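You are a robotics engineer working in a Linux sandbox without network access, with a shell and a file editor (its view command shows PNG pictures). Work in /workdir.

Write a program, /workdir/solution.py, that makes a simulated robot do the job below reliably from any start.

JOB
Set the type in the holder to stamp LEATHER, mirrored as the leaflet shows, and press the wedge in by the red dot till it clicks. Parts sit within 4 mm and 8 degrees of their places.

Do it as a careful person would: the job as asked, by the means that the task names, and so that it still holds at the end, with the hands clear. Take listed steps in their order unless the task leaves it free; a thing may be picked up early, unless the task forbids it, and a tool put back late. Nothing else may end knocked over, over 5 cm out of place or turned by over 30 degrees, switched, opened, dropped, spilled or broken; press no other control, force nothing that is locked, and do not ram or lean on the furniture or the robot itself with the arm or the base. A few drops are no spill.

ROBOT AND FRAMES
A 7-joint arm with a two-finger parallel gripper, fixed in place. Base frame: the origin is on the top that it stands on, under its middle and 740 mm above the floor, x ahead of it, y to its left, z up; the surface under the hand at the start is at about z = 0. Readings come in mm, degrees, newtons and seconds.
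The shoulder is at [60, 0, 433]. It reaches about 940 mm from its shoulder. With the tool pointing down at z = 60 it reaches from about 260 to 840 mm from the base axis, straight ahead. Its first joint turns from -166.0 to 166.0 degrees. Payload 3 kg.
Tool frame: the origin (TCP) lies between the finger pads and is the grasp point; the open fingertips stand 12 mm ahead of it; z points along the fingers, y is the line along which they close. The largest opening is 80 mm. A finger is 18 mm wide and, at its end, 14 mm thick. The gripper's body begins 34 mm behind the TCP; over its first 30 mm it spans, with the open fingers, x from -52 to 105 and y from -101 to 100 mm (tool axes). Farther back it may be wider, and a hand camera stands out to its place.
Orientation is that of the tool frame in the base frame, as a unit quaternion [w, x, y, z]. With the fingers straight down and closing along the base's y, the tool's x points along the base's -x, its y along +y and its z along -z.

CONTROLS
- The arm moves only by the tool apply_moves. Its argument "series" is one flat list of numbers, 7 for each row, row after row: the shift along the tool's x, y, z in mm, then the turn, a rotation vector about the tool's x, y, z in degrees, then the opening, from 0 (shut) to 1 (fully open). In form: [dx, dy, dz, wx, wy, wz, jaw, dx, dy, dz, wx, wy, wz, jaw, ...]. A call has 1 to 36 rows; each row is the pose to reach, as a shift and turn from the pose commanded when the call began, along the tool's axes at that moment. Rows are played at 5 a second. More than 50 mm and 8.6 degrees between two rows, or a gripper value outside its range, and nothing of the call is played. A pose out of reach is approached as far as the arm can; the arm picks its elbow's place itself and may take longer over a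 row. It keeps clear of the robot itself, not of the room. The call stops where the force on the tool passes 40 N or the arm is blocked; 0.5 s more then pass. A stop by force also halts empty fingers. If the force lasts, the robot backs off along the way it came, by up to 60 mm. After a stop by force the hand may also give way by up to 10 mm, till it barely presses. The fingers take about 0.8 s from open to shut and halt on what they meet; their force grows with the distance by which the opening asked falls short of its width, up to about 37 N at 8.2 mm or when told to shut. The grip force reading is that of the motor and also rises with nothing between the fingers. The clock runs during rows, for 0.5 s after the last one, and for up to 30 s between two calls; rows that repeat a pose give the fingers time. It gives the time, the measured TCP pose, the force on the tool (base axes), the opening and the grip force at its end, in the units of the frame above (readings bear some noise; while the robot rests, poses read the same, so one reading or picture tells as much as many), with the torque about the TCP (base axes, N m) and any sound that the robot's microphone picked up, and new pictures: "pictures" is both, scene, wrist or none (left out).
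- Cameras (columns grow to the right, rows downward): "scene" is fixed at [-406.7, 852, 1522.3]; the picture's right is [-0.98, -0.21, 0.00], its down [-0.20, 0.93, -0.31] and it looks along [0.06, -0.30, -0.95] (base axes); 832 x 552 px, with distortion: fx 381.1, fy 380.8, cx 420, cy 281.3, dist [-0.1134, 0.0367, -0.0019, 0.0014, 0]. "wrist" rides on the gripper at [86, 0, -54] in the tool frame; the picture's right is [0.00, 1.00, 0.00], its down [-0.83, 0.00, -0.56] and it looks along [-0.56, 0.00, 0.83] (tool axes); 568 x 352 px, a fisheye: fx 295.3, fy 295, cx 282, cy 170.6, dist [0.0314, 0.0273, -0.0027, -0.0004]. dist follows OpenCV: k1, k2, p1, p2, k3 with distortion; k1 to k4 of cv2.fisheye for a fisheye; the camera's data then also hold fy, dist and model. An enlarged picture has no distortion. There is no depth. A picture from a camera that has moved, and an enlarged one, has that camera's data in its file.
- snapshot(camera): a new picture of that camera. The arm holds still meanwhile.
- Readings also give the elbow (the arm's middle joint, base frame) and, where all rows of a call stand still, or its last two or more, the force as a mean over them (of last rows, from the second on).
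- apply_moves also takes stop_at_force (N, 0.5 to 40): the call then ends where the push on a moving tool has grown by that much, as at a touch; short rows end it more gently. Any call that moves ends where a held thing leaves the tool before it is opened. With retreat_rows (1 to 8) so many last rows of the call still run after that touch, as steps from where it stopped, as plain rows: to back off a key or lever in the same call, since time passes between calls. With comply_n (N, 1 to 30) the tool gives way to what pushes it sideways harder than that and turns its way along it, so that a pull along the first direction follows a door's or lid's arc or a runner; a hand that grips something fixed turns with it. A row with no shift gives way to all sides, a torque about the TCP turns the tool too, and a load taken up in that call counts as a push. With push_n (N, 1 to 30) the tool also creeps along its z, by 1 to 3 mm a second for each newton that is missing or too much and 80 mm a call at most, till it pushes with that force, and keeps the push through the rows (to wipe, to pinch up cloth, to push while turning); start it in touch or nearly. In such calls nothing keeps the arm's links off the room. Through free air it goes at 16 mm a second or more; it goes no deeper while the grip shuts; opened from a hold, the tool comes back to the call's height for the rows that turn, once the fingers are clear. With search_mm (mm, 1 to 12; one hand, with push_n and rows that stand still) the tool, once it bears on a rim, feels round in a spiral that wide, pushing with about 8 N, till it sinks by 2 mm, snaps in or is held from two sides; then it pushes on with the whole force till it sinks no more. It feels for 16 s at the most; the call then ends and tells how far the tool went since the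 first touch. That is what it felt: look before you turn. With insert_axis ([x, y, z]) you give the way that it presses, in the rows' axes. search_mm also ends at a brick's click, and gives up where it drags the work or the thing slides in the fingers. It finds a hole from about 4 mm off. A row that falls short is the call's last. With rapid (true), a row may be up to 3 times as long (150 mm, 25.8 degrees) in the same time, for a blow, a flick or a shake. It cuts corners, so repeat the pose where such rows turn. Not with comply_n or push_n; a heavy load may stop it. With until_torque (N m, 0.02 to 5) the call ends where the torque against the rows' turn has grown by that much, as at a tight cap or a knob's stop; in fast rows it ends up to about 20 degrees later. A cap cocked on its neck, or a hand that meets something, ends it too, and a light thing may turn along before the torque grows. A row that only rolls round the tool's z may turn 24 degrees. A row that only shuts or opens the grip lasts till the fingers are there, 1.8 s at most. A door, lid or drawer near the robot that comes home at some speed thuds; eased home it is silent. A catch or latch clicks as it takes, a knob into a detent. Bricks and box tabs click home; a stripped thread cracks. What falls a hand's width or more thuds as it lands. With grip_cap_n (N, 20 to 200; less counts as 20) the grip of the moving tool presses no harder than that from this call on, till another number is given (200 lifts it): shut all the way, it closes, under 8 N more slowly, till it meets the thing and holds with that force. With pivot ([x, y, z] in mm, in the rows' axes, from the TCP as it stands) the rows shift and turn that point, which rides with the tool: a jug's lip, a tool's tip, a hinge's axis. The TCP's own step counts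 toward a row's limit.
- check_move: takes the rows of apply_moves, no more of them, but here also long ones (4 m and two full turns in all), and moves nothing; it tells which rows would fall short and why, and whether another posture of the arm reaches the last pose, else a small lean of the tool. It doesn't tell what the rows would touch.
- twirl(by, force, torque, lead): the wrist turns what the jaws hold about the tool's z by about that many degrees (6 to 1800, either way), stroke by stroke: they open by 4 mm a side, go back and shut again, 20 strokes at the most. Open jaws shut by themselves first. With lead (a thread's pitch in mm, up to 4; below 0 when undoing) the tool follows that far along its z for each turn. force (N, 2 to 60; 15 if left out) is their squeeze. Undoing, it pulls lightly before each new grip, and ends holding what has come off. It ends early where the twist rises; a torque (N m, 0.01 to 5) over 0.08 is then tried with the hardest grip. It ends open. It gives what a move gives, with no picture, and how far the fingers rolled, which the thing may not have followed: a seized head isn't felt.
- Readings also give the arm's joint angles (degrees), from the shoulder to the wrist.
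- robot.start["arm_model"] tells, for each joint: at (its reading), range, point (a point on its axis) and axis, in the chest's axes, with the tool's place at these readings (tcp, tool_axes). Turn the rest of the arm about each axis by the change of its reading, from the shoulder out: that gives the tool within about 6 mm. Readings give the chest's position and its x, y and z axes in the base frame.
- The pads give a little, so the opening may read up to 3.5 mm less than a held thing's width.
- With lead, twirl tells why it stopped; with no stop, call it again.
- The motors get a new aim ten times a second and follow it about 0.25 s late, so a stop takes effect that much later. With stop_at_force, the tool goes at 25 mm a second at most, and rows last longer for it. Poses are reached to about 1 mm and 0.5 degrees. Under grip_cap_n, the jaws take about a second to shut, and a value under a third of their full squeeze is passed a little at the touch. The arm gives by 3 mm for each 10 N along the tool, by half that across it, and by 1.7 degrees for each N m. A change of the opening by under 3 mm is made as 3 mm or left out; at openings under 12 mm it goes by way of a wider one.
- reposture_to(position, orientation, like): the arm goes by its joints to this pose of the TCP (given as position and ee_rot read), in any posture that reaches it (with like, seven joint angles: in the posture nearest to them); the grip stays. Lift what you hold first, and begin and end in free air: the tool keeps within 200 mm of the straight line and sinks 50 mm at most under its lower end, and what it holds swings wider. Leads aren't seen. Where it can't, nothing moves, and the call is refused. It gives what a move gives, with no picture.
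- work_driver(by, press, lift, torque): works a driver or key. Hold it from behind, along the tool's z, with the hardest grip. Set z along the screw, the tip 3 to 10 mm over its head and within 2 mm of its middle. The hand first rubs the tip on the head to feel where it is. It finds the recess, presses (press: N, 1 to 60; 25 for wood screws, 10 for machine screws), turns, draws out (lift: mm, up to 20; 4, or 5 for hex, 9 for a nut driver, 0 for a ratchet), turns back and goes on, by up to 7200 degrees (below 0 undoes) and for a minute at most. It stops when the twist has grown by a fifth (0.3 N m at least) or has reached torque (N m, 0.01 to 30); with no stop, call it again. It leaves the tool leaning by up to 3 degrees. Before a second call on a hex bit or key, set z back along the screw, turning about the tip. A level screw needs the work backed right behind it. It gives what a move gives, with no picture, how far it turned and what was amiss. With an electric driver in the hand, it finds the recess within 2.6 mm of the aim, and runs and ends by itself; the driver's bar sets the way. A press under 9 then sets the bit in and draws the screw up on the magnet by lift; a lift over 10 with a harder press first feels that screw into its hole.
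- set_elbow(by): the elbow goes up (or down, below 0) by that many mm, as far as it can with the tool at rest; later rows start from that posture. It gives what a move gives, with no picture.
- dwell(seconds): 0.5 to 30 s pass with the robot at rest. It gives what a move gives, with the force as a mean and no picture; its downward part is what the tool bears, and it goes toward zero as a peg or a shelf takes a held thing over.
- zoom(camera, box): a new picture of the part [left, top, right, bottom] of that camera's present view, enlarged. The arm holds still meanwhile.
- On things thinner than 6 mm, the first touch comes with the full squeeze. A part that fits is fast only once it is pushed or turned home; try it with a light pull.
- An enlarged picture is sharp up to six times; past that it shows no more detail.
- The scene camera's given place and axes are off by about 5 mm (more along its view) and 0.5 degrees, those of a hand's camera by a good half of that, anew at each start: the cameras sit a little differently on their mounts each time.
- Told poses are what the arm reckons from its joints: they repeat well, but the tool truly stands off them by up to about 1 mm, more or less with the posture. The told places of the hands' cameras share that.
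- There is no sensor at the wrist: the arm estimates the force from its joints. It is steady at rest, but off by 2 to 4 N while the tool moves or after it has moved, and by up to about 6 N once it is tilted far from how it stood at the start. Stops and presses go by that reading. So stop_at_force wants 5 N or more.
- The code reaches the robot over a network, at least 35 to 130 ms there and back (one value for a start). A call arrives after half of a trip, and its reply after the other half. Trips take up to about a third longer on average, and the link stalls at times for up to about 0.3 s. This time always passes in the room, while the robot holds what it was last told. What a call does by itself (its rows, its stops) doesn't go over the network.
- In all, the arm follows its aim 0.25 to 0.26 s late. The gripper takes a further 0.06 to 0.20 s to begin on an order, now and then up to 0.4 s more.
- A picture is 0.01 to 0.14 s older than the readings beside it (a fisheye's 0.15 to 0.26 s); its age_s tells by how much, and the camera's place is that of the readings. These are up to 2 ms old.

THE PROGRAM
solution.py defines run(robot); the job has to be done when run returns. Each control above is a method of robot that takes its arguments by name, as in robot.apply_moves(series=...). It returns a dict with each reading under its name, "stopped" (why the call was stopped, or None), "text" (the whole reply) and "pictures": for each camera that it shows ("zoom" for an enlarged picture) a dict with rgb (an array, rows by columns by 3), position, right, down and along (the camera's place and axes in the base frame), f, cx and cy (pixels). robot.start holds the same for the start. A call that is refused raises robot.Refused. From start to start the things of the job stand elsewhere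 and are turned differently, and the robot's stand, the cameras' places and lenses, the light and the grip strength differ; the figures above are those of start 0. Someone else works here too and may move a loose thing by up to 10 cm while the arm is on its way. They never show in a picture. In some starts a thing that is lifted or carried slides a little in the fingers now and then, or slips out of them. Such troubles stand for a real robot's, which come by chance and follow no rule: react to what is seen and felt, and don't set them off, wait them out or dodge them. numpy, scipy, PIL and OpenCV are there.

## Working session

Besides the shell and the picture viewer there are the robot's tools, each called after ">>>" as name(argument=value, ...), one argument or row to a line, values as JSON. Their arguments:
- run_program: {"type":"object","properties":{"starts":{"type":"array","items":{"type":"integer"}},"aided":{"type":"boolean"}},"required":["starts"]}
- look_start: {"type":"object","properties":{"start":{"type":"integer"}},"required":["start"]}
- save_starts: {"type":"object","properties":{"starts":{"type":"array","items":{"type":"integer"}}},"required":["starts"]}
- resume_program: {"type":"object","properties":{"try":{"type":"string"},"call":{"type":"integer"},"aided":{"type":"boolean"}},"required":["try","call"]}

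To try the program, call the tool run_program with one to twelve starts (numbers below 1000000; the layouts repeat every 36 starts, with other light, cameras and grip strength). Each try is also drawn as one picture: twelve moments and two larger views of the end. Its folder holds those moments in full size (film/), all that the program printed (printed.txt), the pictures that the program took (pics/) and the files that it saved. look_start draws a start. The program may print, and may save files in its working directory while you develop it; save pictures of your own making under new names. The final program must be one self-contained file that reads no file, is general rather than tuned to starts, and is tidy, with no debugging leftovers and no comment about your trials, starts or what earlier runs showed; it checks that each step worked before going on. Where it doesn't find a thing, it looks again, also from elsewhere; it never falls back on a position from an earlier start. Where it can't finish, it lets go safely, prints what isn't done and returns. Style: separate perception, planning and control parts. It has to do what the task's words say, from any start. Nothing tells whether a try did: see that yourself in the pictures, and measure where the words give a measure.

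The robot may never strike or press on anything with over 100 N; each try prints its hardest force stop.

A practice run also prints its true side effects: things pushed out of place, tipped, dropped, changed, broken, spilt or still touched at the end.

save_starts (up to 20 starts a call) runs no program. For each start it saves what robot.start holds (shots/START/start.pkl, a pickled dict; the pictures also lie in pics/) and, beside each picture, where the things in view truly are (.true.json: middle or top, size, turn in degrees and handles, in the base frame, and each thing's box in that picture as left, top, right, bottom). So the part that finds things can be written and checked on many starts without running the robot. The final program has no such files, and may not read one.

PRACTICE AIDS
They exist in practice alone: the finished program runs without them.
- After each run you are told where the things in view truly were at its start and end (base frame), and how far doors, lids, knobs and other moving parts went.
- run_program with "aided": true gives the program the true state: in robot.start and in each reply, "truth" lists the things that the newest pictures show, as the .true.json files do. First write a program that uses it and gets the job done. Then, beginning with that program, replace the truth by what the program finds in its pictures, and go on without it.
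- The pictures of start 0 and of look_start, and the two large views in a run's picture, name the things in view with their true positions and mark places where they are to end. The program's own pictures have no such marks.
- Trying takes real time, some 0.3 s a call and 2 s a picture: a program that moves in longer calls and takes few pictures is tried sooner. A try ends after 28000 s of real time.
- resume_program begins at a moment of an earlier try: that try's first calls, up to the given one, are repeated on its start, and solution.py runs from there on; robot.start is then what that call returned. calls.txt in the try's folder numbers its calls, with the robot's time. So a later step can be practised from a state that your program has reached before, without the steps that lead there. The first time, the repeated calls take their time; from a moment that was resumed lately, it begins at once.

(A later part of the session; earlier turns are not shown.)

```bash
cd /workdir; wc -l src/*.py; cat src/00_base.py src/10_view.py
```

```text
  273 src/00_base.py
  227 src/10_view.py
  305 src/11_parts.py
  103 src/20_kin.py
  396 src/21_plan.py
  108 src/30_control.py
  502 src/40_job.py
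 1914 total
"""Set a line of brass type in its holder and lock it with the wedge.

The file has five parts: geometry and models, perception, planning, control and the job itself.
Lengths are in mm and angles in degrees; a pose is a 4 x 4 matrix in the base frame.
"""
import contextlib
import copy
import functools
import itertools
from dataclasses import dataclass, field, replace

import cv2
import numpy as np
from scipy import ndimage
from scipy.optimize import least_squares, minimize
from scipy.sparse.csgraph import dijkstra
from scipy.spatial import ConvexHull
from scipy.spatial.transform import Rotation

WEDGE = "wedge"
UNREAD = "unread type"
LINE = [*"LEATHER", WEDGE]


class Setback(Exception):
    """A step did not work, but a fresh look and another attempt may still do it."""


class Slipped(Setback):
    """The held part has left the fingers."""


class Bumped(Setback):
    """The arm has met something on its way."""


class Refusal(Setback):
    """The robot has refused a move; nothing has moved."""


class GiveUp(Exception):
    """The job cannot be finished."""


# ======================================================================================
# Geometry and models
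# ======================================================================================

AXES = np.r_[np.eye(3), -np.eye(3)]
UP = AXES[2]


def pose(rotation=None, position=(0, 0, 0)):
    matrix = np.eye(4)
    if rotation is not None:
        matrix[:3, :3] = rotation
    matrix[:3, 3] = position
    return matrix


def shift(x=0.0, y=0.0, z=0.0):
    return pose(position=(x, y, z))


def turn(axis, degrees):
    return pose(Rotation.from_euler(axis, degrees, degrees=True).as_matrix())


def flat_pose(x, y, yaw, z=0.0):
    return shift(x, y, z) @ turn("z", yaw)


def from_vector(six):
    """The pose that a shift and a rotation vector describe."""
    return pose(Rotation.from_rotvec(six[3:], degrees=True).as_matrix(), six[:3])


def to_vector(matrix):
    return np.r_[matrix[:3, 3], Rotation.from_matrix(matrix[:3, :3]).as_rotvec(degrees=True)]


def inverse(matrix):
    return pose(matrix[:3, :3].T, -matrix[:3, :3].T @ matrix[:3, 3])


def carry(matrix, points):
    """Points given in a pose's frame, in the frame that the pose is given in."""
    return np.asarray(points, float) @ matrix[:3, :3].T + matrix[:3, 3]


def heading(vector):
    return np.degrees(np.arctan2(vector[1], vector[0]))


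def wrap(degrees):
    return (degrees + 180.0) % 360.0 - 180.0


def gap_between(first, second):
    """How far two poses lie apart: (mm, degrees)."""
    six = to_vector(inverse(first) @ second)
    return np.linalg.norm(six[:3]), np.linalg.norm(six[3:])


def box_corners(low, high):
    return np.array(list(itertools.product(*zip(low, high))), float)


def tool_pose(position, yaw, tilt=0.0):
    """Fingers down and the hand camera facing along yaw; a positive tilt raises the camera."""
    return shift(*position) @ turn("z", yaw) @ turn("y", 180.0 + tilt)


# The holder: origin on the table under its middle, x from the red dot to the line's first letter.
PLATE_HALF = (99.0, 40.0)
PLATE_TOP = 14.0
SCREWS = np.array([(x, y, 14.3) for x in (-88.0, 88.0) for y in (-29.0, 29.0)])
SCREW_RADIUS = 4.0
DOT = np.array([-85.0, 0.0, 14.3])
DOT_RADIUS = 6.0
RAIL_HALF = (69.0, 17.0)
RAIL_TOP = 33.0
CHANNEL_HALF = (59.5, 9.5)
CHANNEL_FLOOR = 24.0

# A part: origin in the middle of its foot, x along the line, y towards the top of its letter.
DEPTH = 18.0
BODY_HEIGHT = 21.0
FACE_HEIGHT = 23.0
WEDGE_FOOT = 10.0
WEDGE_TAPER = 6.0
WIDTHS = {"L": 12.5, "E": 13.5, "A": 16.5, "T": 14.5, "H": 15.5, "R": 15.0,
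          "F": 13.0, "P": 14.0, "K": 16.0, WEDGE: 16.0, UNREAD: 14.5}

# The letters as they are cast, mirrored: the middle lines of their strokes.
STROKE = 2.4
GLYPHS = {
    "L": [[(3.85, 7.4), (3.85, -6.2), (-5.05, -6.2)]],
    "E": [[(-5.55, 6.2), (4.35, 6.2), (4.35, -6.2), (-5.55, -6.2)], [(4.35, 0), (-4.3, 0)]],
    "A": [[(-6.25, -7.25), (-0.45, 6.5), (0.45, 6.5), (6.25, -7.25)], [(-4.2, -2.8), (4.2, -2.8)]],
    "T": [[(-6.05, 6.2), (6.05, 6.2)], [(0, 6.2), (0, -7.4)]],
    "H": [[(-5.35, 7.4), (-5.35, -7.4)], [(5.35, 7.4), (5.35, -7.4)], [(-5.35, 0), (5.35, 0)]],
    "R": [[(5.1, -7.4), (5.1, 6.2), (-1.4, 6.2), (-4.5, 4.3), (-4.5, 1.5), (-1.4, -0.35), (5.1, -0.35)],
          [(-0.4, -0.35), (-5.7, -6.9)]],
    "F": [[(-5.3, 6.2), (4.1, 6.2), (4.1, -7.4)], [(4.1, 0), (-4.05, 0)]],
    "P": [[(4.6, -7.4), (4.6, 6.2), (-1.7, 6.2), (-4.55, 4.3), (-4.55, 1.3), (-1.7, -0.6), (4.6, -0.6)]],
    "K": [[(5.6, 7.4), (5.6, -7.4)], [(5.6, -0.7), (-5.8, 6.85)], [(1.7, 1.5), (-6.3, -7.0)]],
}

# The leaflet: origin on the table under the middle of its front edge, y towards its back.
BOARD_HALF = 210.0
BOARD_LENGTH = 303.0
BOARD_LEAN = 29.0
LEAFLET_DEPTH = 193.0
DRAWINGS = [  # shade and outline on the board
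    (0.25, [(-186, 236), (-72, 222), (-78, 178), (-192, 192)]),
    (0.25, [(-55, 103), (61, 88), (55, 42), (-61, 57)]),
    (0.25, [(74, 91), (196, 91), (196, 40), (74, 40)]),
    (0.55, [(-65, 217), (63, 202), (55, 143), (-65, 143)]),
    (0.55, [(68, 217), (199, 200), (199, 143), (68, 143)]),
    (0.55, [(-177, 84), (-68, 70), (-68, 8), (-190, 8)]),
]
BOARD = turn("x", 90.0 - BOARD_LEAN)

# The hand, in the tool frame.
FINGER_TIP = 12.0
FINGER_HALF = 9.0
FINGER_THICKNESS = 14.0
FULL_OPENING = 80.0
HAND_CAMERA = shift(86, 0, -54) @ turn("y", -34.1)


@dataclass(eq=False)
class Part:
    """A piece of type or the wedge. Of a part that is not yet measured only the place is known."""
    name: str
    pose: np.ndarray
    width: float
    measured: bool = True

    @property
    def size(self):
        return np.array([self.width, DEPTH, BODY_HEIGHT if self.name == WEDGE else FACE_HEIGHT])

    @property
    def centre(self):
        return carry(self.pose, (0, 0, self.size[2] / 2))

    @property
    def up(self):
        """The part's own axis that points most nearly upward."""
        return AXES[np.argmax(AXES @ self.pose[2, :3])]

    @property
    def upright(self):
        return self.measured and self.pose[2, 2] > 0.95

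    @property
    def bounds(self):
        """Two opposite corners of a box that holds the part, in its own frame."""
        half = self.size / 2 if self.measured else np.array([14.0, 14.0, 12.0])
        return (0, 0, self.size[2] / 2) - half, (0, 0, self.size[2] / 2) + half

    @property
    def corners(self):
        return carry(self.pose, box_corners(*self.bounds))

    @property
    def bottom(self):
        return self.corners[:, 2].min()

    @property
    def outline(self):
        """The corners of the part's true shape, in its own frame."""
        low, high = self.bounds
        if self.name != WEDGE or not self.measured:
            return box_corners(low, high)
        foot = box_corners((-WEDGE_FOOT / 2, low[1], 0), (WEDGE_FOOT / 2, high[1], 0))[::2]
        return np.r_[foot, box_corners(low + (0, 0, WEDGE_TAPER), high)]

    def moved(self, new_pose):
        return Part(self.name, new_pose, self.width)

    def resting(self, up, x, y, yaw, ground=0.0):
        """The part at rest with this axis of its own upward and its centre over x, y."""
        across = np.roll(np.abs(up), 1)
        laid = pose([across, np.cross(up, across), up]) @ shift(z=-self.size[2] / 2)
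        return self.moved(flat_pose(x, y, yaw, ground + np.abs(up) @ self.size / 2) @ laid)


def unmeasured(name, centre):
    """A part of which only the colour and the rough place are known."""
    name = WEDGE if name == WEDGE else UNREAD
    part = Part(name, np.eye(4), WIDTHS[name], measured=False)
    return replace(part, pose=shift(*centre - part.centre))


def place_in_line(index):
    """Where along the channel the part of this index stands when the line is closed up."""
    widths = [WIDTHS[name] for name in LINE]
    return CHANNEL_HALF[0] - sum(widths[:index]) - widths[index] / 2


def set_part(holder, index):
    """The part of this index as it is to stand in the holder."""
    return Part(LINE[index], holder @ shift(place_in_line(index), 0, CHANNEL_FLOOR), WIDTHS[LINE[index]])


def apart(first, second):
    return np.linalg.norm(first.centre - second.centre)


@dataclass
class Bench:
    """What is known of the work place."""
    holder: np.ndarray = None
    leaflet: np.ndarray = None
    loose: list = field(default_factory=list)
    line: list = field(default_factory=list)
    table_points: list = field(default_factory=list)

    def ground(self, point):
        """The height of what a part would rest on at this place."""
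        away = np.abs(carry(inverse(self.holder), point)[:2])
        levels = ((CHANNEL_HALF, CHANNEL_FLOOR), (RAIL_HALF, RAIL_TOP), (PLATE_HALF, PLATE_TOP))
        return next((top for half, top in levels if (away < half).all()), 0.0)

    def swap(self, old, new):
        """Replace what is known of a loose part; either may be None."""
        self.loose = [part for part in self.loose if part is not old] + [new] * (new is not None)
        return new


# ======================================================================================
# Perception
# ======================================================================================

class View:
    """A picture with its camera. Colours are kept as logarithms, relative to the table's."""

    def __init__(self, picture, mount=np.eye(4), white=0.0):
        self.rgb = picture["rgb"]
        self.tones = (np.log(self.rgb + 6.0) - white).astype(np.float32)
        self.glare = (self.rgb[..., :2] > 244).all(-1)
        self.size = np.array(self.rgb.shape[1::-1])
        self.lens, self.bend = picture.get("model"), picture.get("dist")
        self.focal = np.array([picture["f"], picture.get("fy", picture["f"])])
        self.middle = np.array([picture["cx"], picture["cy"]])
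        axes = Rotation.from_matrix(np.c_[picture["right"], picture["down"], picture["along"]])
        self.told = pose(axes.as_matrix(), picture["position"])
        self.camera = self.told @ mount

    @property
    def eye(self):
        return self.camera[:3, 3]

    def _fisheye(self, angle):
        return angle * np.polyval([*self.bend[::-1], 1.0], angle ** 2)

    def project(self, points, camera=None):
        """The pixels of points; those far off the camera's axis are put outside the picture."""
        local = carry(inverse(self.camera if camera is None else camera), points)
        flat = local[..., :2] / np.maximum(local[..., 2:], 1e-3)
        radius = np.linalg.norm(flat, axis=-1, keepdims=True) + 1e-9
        if self.lens == "fisheye":
            flat = flat * self._fisheye(np.arctan(radius)) / radius
        elif self.lens:
            k1, k2, p1, p2, k3 = self.bend
            flat = (flat * np.polyval([k3, k2, k1, 1.0], radius ** 2)
                    + 2 * flat.prod(-1, keepdims=True) * (p1, p2) + (radius ** 2 + 2 * flat ** 2) * (p2, p1))
        return np.where(radius < 3.0, flat * self.focal + self.middle, -1000.0)

    def rays(self, pixels):
        """The directions in which the hand camera sees these pixels."""
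        flat = (np.asarray(pixels, float) - self.middle) / self.focal
        if self.lens == "fisheye":
            radius = np.linalg.norm(flat, axis=-1, keepdims=True) + 1e-9
            angles = np.linspace(0, 1.4, 400)
            flat = flat * np.tan(np.interp(radius, self._fisheye(angles), angles)) / radius
        rays = np.concatenate([flat, np.ones_like(flat[..., :1])], axis=-1) @ self.camera[:3, :3].T
        return rays / np.linalg.norm(rays, axis=-1, keepdims=True)

    def on_level(self, pixels, height):
        rays = self.rays(pixels)
        return self.eye + rays * (height - self.eye[2]) / np.minimum(rays[..., 2:], -1e-3)

    def covers(self, pixels, border=1.0):
        return ((pixels >= border) & (pixels <= self.size - 1 - border)).all(-1)

    def sample(self, points, image=None):
        """The colours at a grid of points, and which of the points lie in the picture."""
        pixels = self.project(points).astype(np.float32)
        image = self.tones if image is None else image
        return cv2.remap(image, pixels, None, cv2.INTER_LINEAR, borderMode=cv2.BORDER_REPLICATE), self.covers(pixels)

    def box_around(self, points):
        """The square of the picture to enlarge for a good sight of these points, or None."""
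        pixels = self.project(points)
        if not self.covers(pixels.mean(0), 4):
            return None
        half = np.clip(np.ptp(pixels, axis=0).max() / 2, 30, self.size.min() / 2)
        middle = np.clip((pixels.min(0) + pixels.max(0)) / 2, half, self.size - half)
        return [int(edge) for edge in (*(middle - half), *(middle + half))]


def grid(frame, half_x, half_y, step):
    """Points that cover a rectangle round the frame's origin; columns run along x, rows along y."""
    columns, rows = int(half_x / step), int(half_y / step)
    x, y = np.meshgrid(np.arange(-columns, columns + 1) * step, np.arange(-rows, rows + 1) * step)
    return carry(frame, np.stack([x, y, np.zeros_like(x)], axis=-1))


def warmth(tones):
    return tones[..., 0] - tones[..., 2]


def redness(tones):
    return tones[..., 0] - tones[..., 1]


def yellowness(tones):
    return tones[..., 1] - tones[..., 2]


def filtered(image, kernel):
    return cv2.filter2D(image.astype(np.float32), -1, kernel.astype(np.float32), borderType=cv2.BORDER_REPLICATE)


def holder_candidates(view, count=3):
    """Where the picture shows something like a brown plate with a dark middle, best first."""
    step = 4.0
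    points = grid(shift(200, 0, 20), 700, 850, step)
    tones, seen = view.sample(points)
    local = grid(np.eye(4), 125, 125, step)
    best, best_yaw = np.full(seen.shape, -1.0), np.zeros(seen.shape)
    for yaw in range(0, 180, 6):
        away = np.abs(carry(turn("z", -yaw), local)[..., :2])
        plate, rails = (away < PLATE_HALF).all(-1), (away < RAIL_HALF).all(-1)
        window = (away < np.add(PLATE_HALF, 14)).all(-1)
        window = window / window.sum()
        score = 0.0
        for image, pattern, noise in ((tones.mean(-1), -1.0 * plate - 0.4 * rails, 0.12),
                                      (warmth(tones), 1.0 * (plate & ~rails), 0.06)):
            pattern = pattern - (pattern * window).sum()
            pattern = pattern * window / np.sqrt((pattern ** 2 * window).sum())
            spread = np.maximum(filtered(image ** 2, window) - filtered(image, window) ** 2, 0)
            score = score + filtered(image, pattern) / np.sqrt(spread + noise ** 2) / 2
        score[filtered(seen, plate / plate.sum()) < 0.9] = -1
        best_yaw[score > best] = yaw
        best = np.maximum(best, score)
    candidates = []
    while len(candidates) < count and best.max() > 0.38:
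        peak = np.unravel_index(best.argmax(), best.shape)
        candidates.append(flat_pose(*points[peak][:2], best_yaw[peak]))
        best[np.linalg.norm(points - points[peak], axis=-1) < 60] = -1
    return candidates


def find_disc(view, centre, radius, feature, contrast, reach):
    """The middle of a disc near centre that stands out from all that is round it, or None."""
    step = 0.25
    points = grid(shift(*centre), reach + radius + 4, reach + radius + 4, step)
    tones, seen = view.sample(points)
    image = cv2.GaussianBlur(feature(tones), (0, 0), 0.4 / step)
    local = grid(np.eye(4), radius + 3.5, radius + 3.5, step)
    distance, sector = np.linalg.norm(local, axis=-1), heading(local.T).T // 60 % 6
    inner = distance < radius - 1
    rings = [(np.abs(distance - radius - 2.4) < 1) & (sector == number) for number in range(6)]
    inside = filtered(image, inner / inner.sum())
    around = np.array([filtered(image, ring / ring.sum()) for ring in rings])
    score = inside - around.max(0)
    score[(filtered(~seen, distance < radius + 3) > 0.5) | (np.linalg.norm(points - centre, axis=-1) > reach)] = 0
    peak = np.unravel_index(score.argmax(), score.shape)
    if score[peak] < contrast:
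        return None
    rim = np.median(around, axis=0)[peak]
    disc = (image > (inside[peak] + rim) / 2) & (np.linalg.norm(points - points[peak], axis=-1) < radius + 2)
    disc = points[ndimage.binary_closing(disc, np.ones((7, 7)))]
    if not 0.7 < len(disc) * step ** 2 / (np.pi * radius ** 2) < 1.45:
        return None
    narrow, wide = np.linalg.eigvalsh(np.cov(disc[:, :2].T))
    return disc.mean(0) if wide < 1.5 * narrow else None


def find_screws(view, holder, reach):
    """The holder's screws that show near their expected places: (in the holder, as seen)."""
    found = [(screw, find_disc(view, carry(holder, screw), SCREW_RADIUS, lambda tones: -warmth(tones), 0.22, reach))
             for screw in SCREWS]
    return [(screw, seen) for screw, seen in found if seen is not None]


def flat_fit(pairs):
    """The flat pose that best takes each pair's first point to its second, and the worst miss."""
    local, seen = np.array(pairs)[:, :, :2].transpose(1, 0, 2) @ (1, 1j)
    spin = np.vdot(local - local.mean(), seen - seen.mean())
    spin /= abs(spin)
    origin = seen.mean() - spin * local.mean()
    return flat_pose(origin.real, origin.imag, np.angle(spin, deg=True)), np.abs(origin + spin * local - seen).max()


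def confirm_holder(view, candidate):
    """The holder's pose if its red dot and at least three of its screws show at the candidate."""
    for guess in (candidate, candidate @ turn("z", 180)):
        dot = find_disc(view, carry(guess, DOT), DOT_RADIUS, redness, 0.2, 18)
        screws = find_screws(view, guess, 18) if dot is not None else []
        if len(screws) >= 3:
            holder, miss = flat_fit([*screws, (DOT, dot)])
            if miss < 3.0:
                return holder
    return None


def calibrate(sightings, holder):
    """How the hand camera really sits, and the holder's pose, from screws seen in several views."""
    marks = [(view, np.array([screw for screw, _ in screws]), view.project([seen for _, seen in screws]))
             for view, screws in sightings]

    def misses(values):
        mount, placed = from_vector(values[:6]), holder @ flat_pose(*values[6:])
        errors = [(view.project(carry(placed, screws), view.told @ mount) - pixels).ravel()
                  * np.linalg.norm(view.eye - holder[:3, 3]) / view.focal[0] for view, screws, pixels in marks]
        return np.concatenate([*errors, values[:3] / 12, values[3:6] / 1.2])

    values = least_squares(misses, np.zeros(9), loss="soft_l1", f_scale=0.5).x
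    return from_vector(values[:6]), holder @ flat_pose(*values[6:])


def table_white(view, holder):
    """The colour of the table beside the holder."""
    tones, seen = view.sample(grid(holder, 170, 110, 4))
    return np.median(tones[seen], axis=0)


def find_leaflet(view, holder, side):
    """The leaflet's pose on this side of the holder, found by the pattern of its drawings, or None."""
    spots = grid(shift(0, 135), 200, 125, 12).reshape(-1, 3)
    shades = np.zeros(len(spots))
    for shade, outline in DRAWINGS:
        inside = [cv2.pointPolygonTest(np.float32(outline), tuple(spot[:2]), False) > 0 for spot in spots]
        shades[inside] = 1 - shade
    spots = carry(BOARD, spots)
    image = cv2.GaussianBlur(warmth(view.tones) - view.tones.mean(-1), (0, 0), 2.0)

    def placed(values):
        return holder @ turn("z", side) @ flat_pose(*values)

    def match(guesses):
        samples, seen = view.sample(np.array([carry(placed(values), spots) for values in guesses]), image)
        weights = seen / (seen.sum(1, keepdims=True) + 1e-9)
        first, second = (series - (series * weights).sum(1, keepdims=True) for series in (samples, shades[None]))
        spread = np.sqrt((first ** 2 * weights).sum(1) * (second ** 2 * weights).sum(1)) + 0.005
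        return (first * second * weights).sum(1) / spread * np.minimum(1, seen.mean(1) / 0.7)

    guesses = list(itertools.product(range(-210, 211, 15), range(80, 291, 12), range(-28, 29, 7)))
    best = min((minimize(lambda values: -match([values])[0], guesses[index], method="Nelder-Mead",
                         options={"initial_simplex": guesses[index] + np.eye(4, 3) * (8, 8, 4), "xatol": 0.5})
                for index in np.argsort(match(guesses))[-3:]), key=lambda result: result.fun)
    return placed(best.x) if -best.fun > 0.58 else None
```

```bash
cd /workdir; cat src/11_parts.py src/20_kin.py
```

```text
def brassiness(tones):
    """From -1 to 1: how surely a colour is that of brass."""
    return np.clip((yellowness(tones) - redness(tones) - 0.13) / 0.07, -1, 1)


def wedginess(tones):
    """From -1 to 1: how surely a colour is that of the wedge."""
    return np.clip((redness(tones) - yellowness(tones) - 0.3) / 0.15, -1, 1)


def softened(view, place, blur):
    """The picture's colours, blurred by that many mm as seen at the place."""
    scale = view.focal[0] / np.linalg.norm(view.eye - place)
    return cv2.GaussianBlur(view.tones, (0, 0), max(0.6, blur * scale))


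def silhouettes(view, shapes):
    """The pixels that convex shapes, each given by its corners, cover."""
    mask = np.zeros(view.size[::-1], np.uint8)
    for pixels in map(view.project, shapes):
        if (pixels > -1000).all():
            cv2.fillConvexPoly(mask, cv2.convexHull(np.int32(pixels.round())), 1)
    return mask > 0


def known_colours(view, bench, parts, play):
    """The pixels whose colour the red dot or one of these parts accounts for."""
    shapes = [carry(part.pose, box_corners(*part.bounds + np.array([[-play], [play]]))) for part in parts]
    return silhouettes(view, [*shapes, carry(bench.holder, DOT + box_corners((-8, -8, 0), (8, 8, 0)))])


def part_colours(view):
    """The pixels of a whole picture that have the colour of brass or of the wedge."""
    tones = cv2.GaussianBlur(view.tones, (0, 0), 0.8)
    return np.maximum(brassiness(tones), wedginess(tones)) > 0


def shows(view, part):
    """Whether there is something of a part's colour where the part should be."""
    covered = silhouettes(view, [part.corners])
    return (part_colours(view) & covered).sum() > 0.08 * covered.sum()


def unexplained(view, bench):
    """Parts on the table or the holder that the picture shows and that are not yet known, the largest first."""
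    mask = part_colours(view) & ~known_colours(view, bench, bench.loose + bench.line, 3.5)
    mask = cv2.morphologyEx(np.uint8(mask), cv2.MORPH_CLOSE, np.ones((5, 5)))
    count, labels, sizes, middles = cv2.connectedComponentsWithStats(mask)
    ring = np.array([carry(turn("z", angle), [(30, 0, -10), (42, 0, -10), (54, 0, -10)]) for angle in range(0, 360, 15)])
    blobs = []
    for label in range(1, count):
        places = [view.on_level(middles[label], level + 10) for level in (RAIL_TOP, CHANNEL_FLOOR, PLATE_TOP, 0)]
        place = next((place for place in places if bench.ground(place) > place[2] - 11), places[-1])
        distance = np.linalg.norm(place - view.eye)
        area = sizes[label, cv2.CC_STAT_AREA] * (distance / view.focal[0]) ** 2
        tones, seen = view.sample(place + ring)
        foreign = ((np.abs(redness(tones)) > 0.12) | (np.abs(yellowness(tones)) > 0.15)) & seen
        foreign &= (np.abs(carry(inverse(bench.holder), place + ring)[..., :2]) > np.add(PLATE_HALF, 15)).any(-1)
        if 25 < area < 2500 and distance < 620 and foreign.sum() < 0.28 * seen.sum():
            red = wedginess(view.tones[labels == label]).mean() > 0
            blobs.append((area, unmeasured(WEDGE if red else UNREAD, place)))
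    return [part for _, part in sorted(blobs, key=lambda blob: -blob[0])]


@functools.lru_cache(maxsize=None)
def face_images(name, step):
    """The raised letter and the shoulder under it, as images with this many mm to the pixel."""
    x, y, _ = grid(np.eye(4), WIDTHS[name] / 2, DEPTH / 2, step).transpose(2, 0, 1)
    letter = np.zeros(x.shape, np.float32)
    for line in GLYPHS[name]:
        for number, (start, end) in enumerate(zip(line, line[1:])):
            way = complex(*end) - complex(*start)
            local = (x + 1j * y - complex(*start)) * abs(way) / way
            depth = np.min([local.real + (STROKE / 2 if number else 0), abs(way) - local.real,
                            STROKE / 2 - np.abs(local.imag)], axis=0)
            letter = np.maximum(letter, np.clip(depth / step + 0.5, 0, 1)).astype(np.float32)
    return letter, np.ones_like(letter)


def face_pattern(name, step, slant):
    """How bright a letter's face looks from a slant; the walls of its strokes lie between light and dark."""
    letter, shoulder = face_images(name, step)

    def sunk(image, share):
        offset = slant * share * (FACE_HEIGHT - BODY_HEIGHT) / step
        return cv2.warpAffine(image, np.c_[np.eye(2), offset], image.shape[::-1])

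    return np.maximum(letter, 0.4 * np.max([sunk(letter, 0.5), sunk(letter, 1), 1 - sunk(shoulder, 1)], axis=0))


def match_faces(view, light, face, reach, step, names, spins):
    """For each letter, its best match near the face's frame: (score, name, frame), the best first."""
    best = {name: (-1.0, name, face) for name in names}
    for spin in spins:
        frame = face @ turn("z", spin)
        image, _ = view.sample(grid(frame, reach + DEPTH / 2, reach + DEPTH / 2, step), light)
        eye = carry(inverse(frame), view.eye)
        for name in names:
            scores = cv2.matchTemplate(image, face_pattern(name, step, eye[:2] / eye[2]), cv2.TM_CCOEFF_NORMED)
            peak = np.unravel_index(scores.argmax(), scores.shape)
            if scores[peak] > best[name][0]:
                best[name] = scores[peak], name, frame @ shift(*((peak - (np.array(scores.shape) - 1) / 2) * step)[::-1])
    return sorted(best.values(), key=lambda match: -match[0])


def looks_cast(view, tones, name, face):
    """Whether bright brass strokes stand on a dark, grey shoulder where this letter would be."""
    step, eye = 0.25, carry(inverse(face), view.eye)
    pattern = face_pattern(name, step, eye[:2] / eye[2])
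    points = grid(face, WIDTHS[name] / 2, DEPTH / 2, step)
    samples, glare = view.sample(points, tones)[0], view.sample(points, np.uint8(view.glare))[0]
    brass, strokes, shoulder = brassiness(samples), pattern > 0.9, pattern < 0.1
    return (np.where(glare, 1, brass)[strokes].mean() > 0.2 and np.maximum(brass, wedginess(samples))[shoulder].mean() < 0
            and samples[strokes, 1].mean() - samples[shoulder, 1].mean() > 0.4)


def read_face(view, face, reach, names=GLYPHS, spins=range(0, 360, 10)):
    """The type whose face shows near this frame, and how well it matches; (None, 0) if that is not clear."""
    eye = carry(inverse(face), view.eye)
    if eye[2] < 0.4 * np.linalg.norm(eye):
        return None, 0.0
    tones = softened(view, face[:3, 3], 0.2)
    light = tones[..., :2].mean(-1)
    matches = [match_faces(view, light, frame, 1.0, 0.2, [name], range(-7, 8))[0]
               for _, name, frame in match_faces(view, light, face, reach, 0.5, names, spins)[:3]]
    matches = sorted((match for match in matches if looks_cast(view, tones, *match[1:])), key=lambda match: -match[0])
    (score, name, frame), (second, _, _) = (matches + [(0.0, None, None)] * 2)[:2]
    if score < 0.68 or score - second < 0.05:
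        return None, 0.0
    return Part(name, frame @ shift(z=-FACE_HEIGHT), WIDTHS[name]), score


def skin(part, count):
    """Points spread over the triangles of a part's surface, and each one's share of the outward area."""
    hull = ConvexHull(part.outline)
    first, second, third = hull.points[hull.simplices].transpose(1, 0, 2)[:, :, None]
    shares = (np.mgrid[:count, :count].reshape(2, -1, 1) + 1 / 3) / count
    shares = np.where(shares.sum(0) > 1, 1 - shares, shares)
    areas = np.linalg.norm(np.cross(second - first, third - first), axis=-1) / 2 / count ** 2
    return first + shares[0] * (second - first) + shares[1] * (third - first), hull.equations[:, :3] * areas


class BlockFit:
    """Lays a part's shape over pictures so that it covers as much of its colour, and as little else, as it can."""

    FLAT_MOVES, ALL_MOVES = (0, 1, 5), range(6)

    def __init__(self, views, place, red, bench, others):
        self.views, self.evidence = views, {}
        for view in views:
            tones, free = softened(view, place, 0.25), ~known_colours(view, bench, others, 0.5)
            sides = np.maximum(wedginess(tones) if red else brassiness(tones), view.glare - np.float32(1))
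            dark = np.clip((np.percentile(tones[::8, ::8, 1], 70) - tones[..., 1] - 0.7) / 0.15, -1, 1)
            scale = view.focal[0] / np.linalg.norm(view.eye - place)
            for count, blur in ((4, 1.5), (9, 0.5)):
                self.evidence[view, count] = [cv2.GaussianBlur(np.where(free, image, np.minimum(image, 0)), (0, 0), blur * scale)
                                              for image in (sides, sides if red else np.maximum(sides, dark))]

    def cover(self, part, poses, count=9):
        """For each pose: the evidence under the shape, and the shape's area, both in mm2 per picture."""
        points, areas = skin(part, count)
        ends = np.repeat(np.abs(areas[:, 2]) > 0.9 * np.linalg.norm(areas, axis=1), count ** 2)
        points = points.reshape(-1, 3) @ poses[:, :3, :3].transpose(0, 2, 1) + poses[:, None, :3, 3]
        total = np.zeros((2, len(poses)))
        for view in self.views:
            sight = view.eye - points.mean(1)
            sight = np.einsum("na,nab->nb", sight / np.linalg.norm(sight, axis=1, keepdims=True), poses[:, :3, :3])
            weights = np.repeat(np.maximum(sight @ areas.T, 0), count ** 2, axis=1)
            for image, chosen in zip(self.evidence[view, count], (~ends, ends)):
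                samples, seen = view.sample(points[:, chosen], image)
                total += (samples * seen * weights[:, chosen]).sum(1), weights[:, chosen].sum(1)
        return total / len(self.views)

    def climb(self, part, moves=FLAT_MOVES):
        """The best fit near the part's present pose, and its score."""
        units = np.diag([1, 1, 1, 4, 4, 4])[list(moves)]
        units = np.r_[units, -units]
        steps = np.array([np.zeros(6), *units, *(a + b for a, b in itertools.combinations(units, 2) if any(a + b))])
        for size in (1.5, 0.6, 0.25):
            changes = np.array([from_vector(step * size) for step in steps])
            for _ in range(8):
                poses = shift(*part.centre) @ changes @ shift(*-part.centre) @ part.pose
                scores = self.cover(part, poses)[0]
                part = part.moved(poses[scores.argmax()])
                if scores.argmax() == 0:
                    break
        return scores.max(), part

    def search(self, shape, up, places, reach):
        """Good fits of the shape at rest with this axis upward, near one of the places on the ground."""
        offsets = grid(np.eye(4), reach, reach, 3.0).reshape(-1, 3)
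        fits = []
        for quarter in range(4 if shape.name == WEDGE and not up[2] else 2):
            poses = np.array([shape.resting(up, *place[:2], quarter * 90 + yaw, place[2]).pose
                              for place in places for yaw in range(0, 90, 15)])
            poses = np.repeat(poses[None], len(offsets), axis=0)
            poses[:, :, :3, 3] += offsets[:, None]
            poses = poses.reshape(-1, 4, 4)
            fits.append(self.climb(shape.moved(poses[self.cover(shape, poses, 4)[0].argmax()])))
        return fits

    def quality(self, part):
        evidence, area = self.cover(part, part.pose[None])
        return evidence[0] / area[0]


def same_way(first, second, play=5.0):
    """Whether two poses of a block are nearly the same, but for a half turn about its length."""
    agreement = np.diag(first.pose[:3, :3].T @ second.pose[:3, :3])
    return abs(agreement[0]) > 0.96 and agreement[2] > 0.96 and apart(first, second) < play


def standing_type(views, grounds):
    """The type that stands on one of these places; with several pictures, two have to agree on it."""
    readings = []
    for ground in grounds:
        parts = [reading for reading in (read_face(view, shift(*ground + FACE_HEIGHT * UP), 12) for view in views)
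                 if reading[0]]
        for part, score in parts:
            agreeing = sum(other.name == part.name and same_way(other, part) for other, _ in parts)
            if agreeing >= min(2, len(views)):
                readings.append((agreeing + score, part))
    return max(readings, key=lambda reading: reading[0], default=(0, None))[1]


def oriented_type(fit, block):
    """The type that fills a fitted block, if a picture shows its face or at least its bare foot."""
    flip = shift(z=FACE_HEIGHT) @ turn("x", 180)
    ends = list(itertools.product(fit.views, (block.pose, block.pose @ flip)))
    for view, end in ends:
        part, _ = read_face(view, end @ shift(z=FACE_HEIGHT), 4, spins=(0, 90, 180, 270))
        if part:
            part = part.moved(end @ turn("z", 90 * round(heading(end[:3, :3].T @ part.pose[:3, 0]) / 90)))
            return fit.climb(part.moved(shift(z=block.bottom - part.bottom) @ part.pose))[1]
    for view, end in ends:
        eye = carry(inverse(end), view.eye)
        tones, seen = view.sample(grid(end, block.width / 2 - 2, DEPTH / 2 - 2, 0.5), softened(view, block.centre, 0.25))
        if -eye[2] > 0.45 * np.linalg.norm(eye) and ((brassiness(tones) > 0) & seen).mean() > 0.93:
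            return block.moved(end)
    return None


def identify(views, rough, bench):
    """The part that enlarged pictures show where a roughly known one is, or None if they leave a doubt."""
    place, red = rough.centre, rough.name == WEDGE
    others = [part for part in bench.loose + bench.line if part is not rough]
    sight = (place - views[0].eye) / (place - views[0].eye)[2]
    levels = {bench.ground(point) for point in grid(shift(*place), 12, 12, 6).reshape(-1, 3)}
    grounds = [place + sight * (level + 10 - place[2]) - 10 * UP for level in levels]
    part = None if red else standing_type(views, grounds)
    if part and all(apart(part, other) > 9 for other in others):
        return part
    if len(views) < 2:
        return None
    fit = BlockFit(views, place, red, bench, others)
    shapes = [Part(WEDGE, np.eye(4), WIDTHS[WEDGE])] if red else [Part(UNREAD, np.eye(4), width) for width in (13, 16)]
    fits = [each for shape in shapes for up in AXES[[0, 1, 2, 5][:3 + red]] for each in fit.search(shape, up, grounds, 6)]
    fits.sort(key=lambda each: -each[0])
    if len(views) > 2:
        leaning = [fit.climb(block, fit.ALL_MOVES) for _, block in fits[:4]]
        fits = sorted(fits + [each for each in leaning if each[0] > fits[0][0] + 30], key=lambda each: -each[0])
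    score, block = fits[0]
    if fit.quality(block) < 0.7:
        return None
    if not red:
        return oriented_type(fit, block)
    rival = next(other_score for other_score, other in fits if not same_way(other, block))
    return block if score - rival > 22 - 6 * (len(views) - 2) else None


def as_block(view, expected, bench, others=()):
    """The part as its outline places it, or None if no such outline shows about where it is expected."""
    fit = BlockFit([view], expected.centre, expected.name == WEDGE, bench, others)
    _, part = fit.climb(expected)
    return part if same_way(part, expected, 8) and fit.quality(part) > 0.5 else None


def as_read(view, expected, bench):
    """An upright part as it is seen, or None if it does not stand the right way round where it is expected."""
    if expected.name == WEDGE:
        return as_block(view, expected, bench)
    part, _ = read_face(view, expected.pose @ shift(z=FACE_HEIGHT), 7, spins=(0,))
    return part if part and part.name == expected.name else None


def holder_by_screws(view, holder):
    """The holder's place as this picture's screws show it, which takes out the small errors of the arm."""
    misses = [seen - carry(holder, screw) for screw, seen in find_screws(view, holder, 5)]
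    return shift(*np.median(misses, axis=0)) @ holder if misses else holder


def channel_offset(view, stretch):
    """How far to the side the picture shows a stretch of the rails, given by a frame on top of them; or None."""
    step = 0.1
    tones, seen = view.sample(grid(stretch, 12, RAIL_HALF[1] + 5, step), softened(view, stretch[:3, 3], 0.15))
    profile, count = np.median(warmth(tones), axis=1), round(10 / step)
    edges = []
    for side in (profile[:count], profile[::-1][:count]):
        plate, rail = np.median(side[:count // 5]), np.median(side[-count // 5:])
        edges += [np.clip((side - rail) / (plate - rail), 0, 1).sum() * step] if plate - rail > 0.15 else []
    if len(edges) < 2 or seen.mean() < 0.9 or abs(sum(edges) - 10) > 2.5:
        return None
    return (edges[0] - edges[1]) / 2


# ======================================================================================
# Planning
# ======================================================================================

class Chain:
    """The arm's kinematics, for many postures at once."""

    LIMIT_MARGIN = 5.0

    def __init__(self, start):
        model = start["arm_model"]
        chest = np.array(start["chest position"], float)
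        self.reference = np.array(model["at"], float)
        self.low, self.high = np.array(model["range"], float).T + [[self.LIMIT_MARGIN], [-self.LIMIT_MARGIN]]
        self.points = np.array(model["point"], float) + chest
        self.axes = np.array(model["axis"], float)
        self.axes /= np.linalg.norm(self.axes, axis=1, keepdims=True)
        self.cross = np.array([np.cross(np.eye(3), axis) for axis in self.axes])
        self.tool = pose(Rotation.from_matrix(np.array(model["tool_axes"]).T).as_matrix(), model["tcp"] + chest)
        self.shoulder = self.points[0]
        self.ball_links, self.ball_centres, self.ball_radii = map(np.array, zip(*self._balls()))

    def _balls(self):
        """Balls that cover the moving links: (link, centre in the reference posture, radius)."""
        wrist, along, across = self.points[4], self.axes[4], self.axes[5]
        up = -self.tool[:3, 2]
        over_tool = self.tool[:3, 3] + up * np.dot(wrist - self.tool[:3, 3], up)
        yield from ((2, self.points[2] - self.axes[2] * back, 66) for back in (40, 120))
        yield from ((3, self.points[3] + self.axes[3] * side, 66) for side in (-50, 50))
        yield from ((4, wrist - along * back, 62) for back in (230, 300))
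        yield from ((4, wrist - along * back + across * 70, 42) for back in (70, 120, 170))
        yield from ((4, wrist + across * side, 56) for side in (0, 35, 70))
        yield from ((5, over_tool + up * rise, 52) for rise in (-25, 35))
        yield 5, (wrist + over_tool) / 2, 56
        yield 6, carry(self.tool, (0, 0, -130)), 46

    def links(self, joints):
        """How each link has moved from the reference posture: rotations and shifts."""
        angles = np.radians(joints - self.reference)[:, :, None, None]
        steps = np.eye(3) + np.sin(angles) * self.cross + (1 - np.cos(angles)) * (self.cross @ self.cross)
        offsets = self.points - np.einsum("njab,jb->nja", steps, self.points)
        for j in range(1, 7):
            offsets[:, j] = offsets[:, j - 1] + np.einsum("nab,nb->na", steps[:, j - 1], offsets[:, j])
            steps[:, j] = steps[:, j - 1] @ steps[:, j]
        return steps, offsets

    def _tools(self, rotations, offsets):
        last = np.tile(np.eye(4), (len(rotations), 1, 1))
        last[:, :3, :3], last[:, :3, 3] = rotations[:, 6], offsets[:, 6]
        return last @ self.tool

    def tools(self, joints):
        return self._tools(*self.links(np.atleast_2d(joints)))

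    def balls(self, joints):
        rotations, offsets = self.links(joints)
        return (np.einsum("nkab,kb->nka", rotations[:, self.ball_links], self.ball_centres)
                + offsets[:, self.ball_links])

    def solve(self, targets, seeds, rounds=40):
        """Postures near the seeds that reach the target poses, and which of them truly do."""
        joints = np.clip(np.array(seeds, float), self.low, self.high)
        lever = 300.0
        reached = np.zeros(len(joints), bool)
        for _ in range(rounds):
            live = np.flatnonzero(~reached)
            rotations, offsets = self.links(joints[live])
            tools = self._tools(rotations, offsets)
            twist = Rotation.from_matrix(targets[live, :3, :3] @ tools[:, :3, :3].transpose(0, 2, 1)).as_rotvec()
            error = np.c_[(targets[live, :3, 3] - tools[:, :3, 3]) / lever, twist]
            size = np.linalg.norm(error, axis=1)
            reached[live] = size < 0.002
            if reached.all():
                break
            axes = np.einsum("njab,jb->nja", rotations, self.axes)
            points = np.einsum("njab,jb->nja", rotations, self.points) + offsets
            jacobian = np.concatenate([np.cross(axes, tools[:, None, :3, 3] - points) / lever, axes], axis=2)
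            damping = np.eye(6) * (1e-4 + 0.05 * size ** 2)[:, None, None]
            for _ in range(2):
                normal = jacobian.transpose(0, 2, 1) @ jacobian + damping
                step = (jacobian @ np.linalg.solve(normal, error[:, :, None]))[:, :, 0]
                jacobian[((joints[live] <= self.low) & (step < 0)) | ((joints[live] >= self.high) & (step > 0))] = 0
            step *= np.minimum(1, 0.35 / (np.abs(step).max(axis=1, keepdims=True) + 1e-9))
            joints[live] = np.clip(joints[live] + np.degrees(step), self.low, self.high)
        return joints, reached

    def seeds(self, targets, forearm_roll):
        """Elbow-up postures that roughly face the targets, with the forearm rolled as given."""
        away = targets[:, :3, 3] - 150 * targets[:, :3, 2] - self.shoulder
        reach = np.hypot(away[:, 0], away[:, 1])
        joints = np.zeros((len(targets), 7))
        joints[:, 0] = heading(away.T)
        joints[:, 1] = np.interp(reach, (200, 450, 780), (10, 35, 75))
        joints[:, 3] = np.interp(reach, (200, 450, 780), (165, 135, 55))
        joints[:, 4] = forearm_roll
        joints[:, 5] = 30
        relative = self.tools(joints)[:, :3, :3].transpose(0, 2, 1) @ targets[:, :3, :3]
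        spin = np.degrees(np.arctan2(relative[:, 1, 0] - relative[:, 0, 1], relative[:, 0, 0] + relative[:, 1, 1]))
        middle = (self.low[6] + self.high[6]) / 2
        joints[:, 6] = middle + wrap(spin - middle)
        return joints
```

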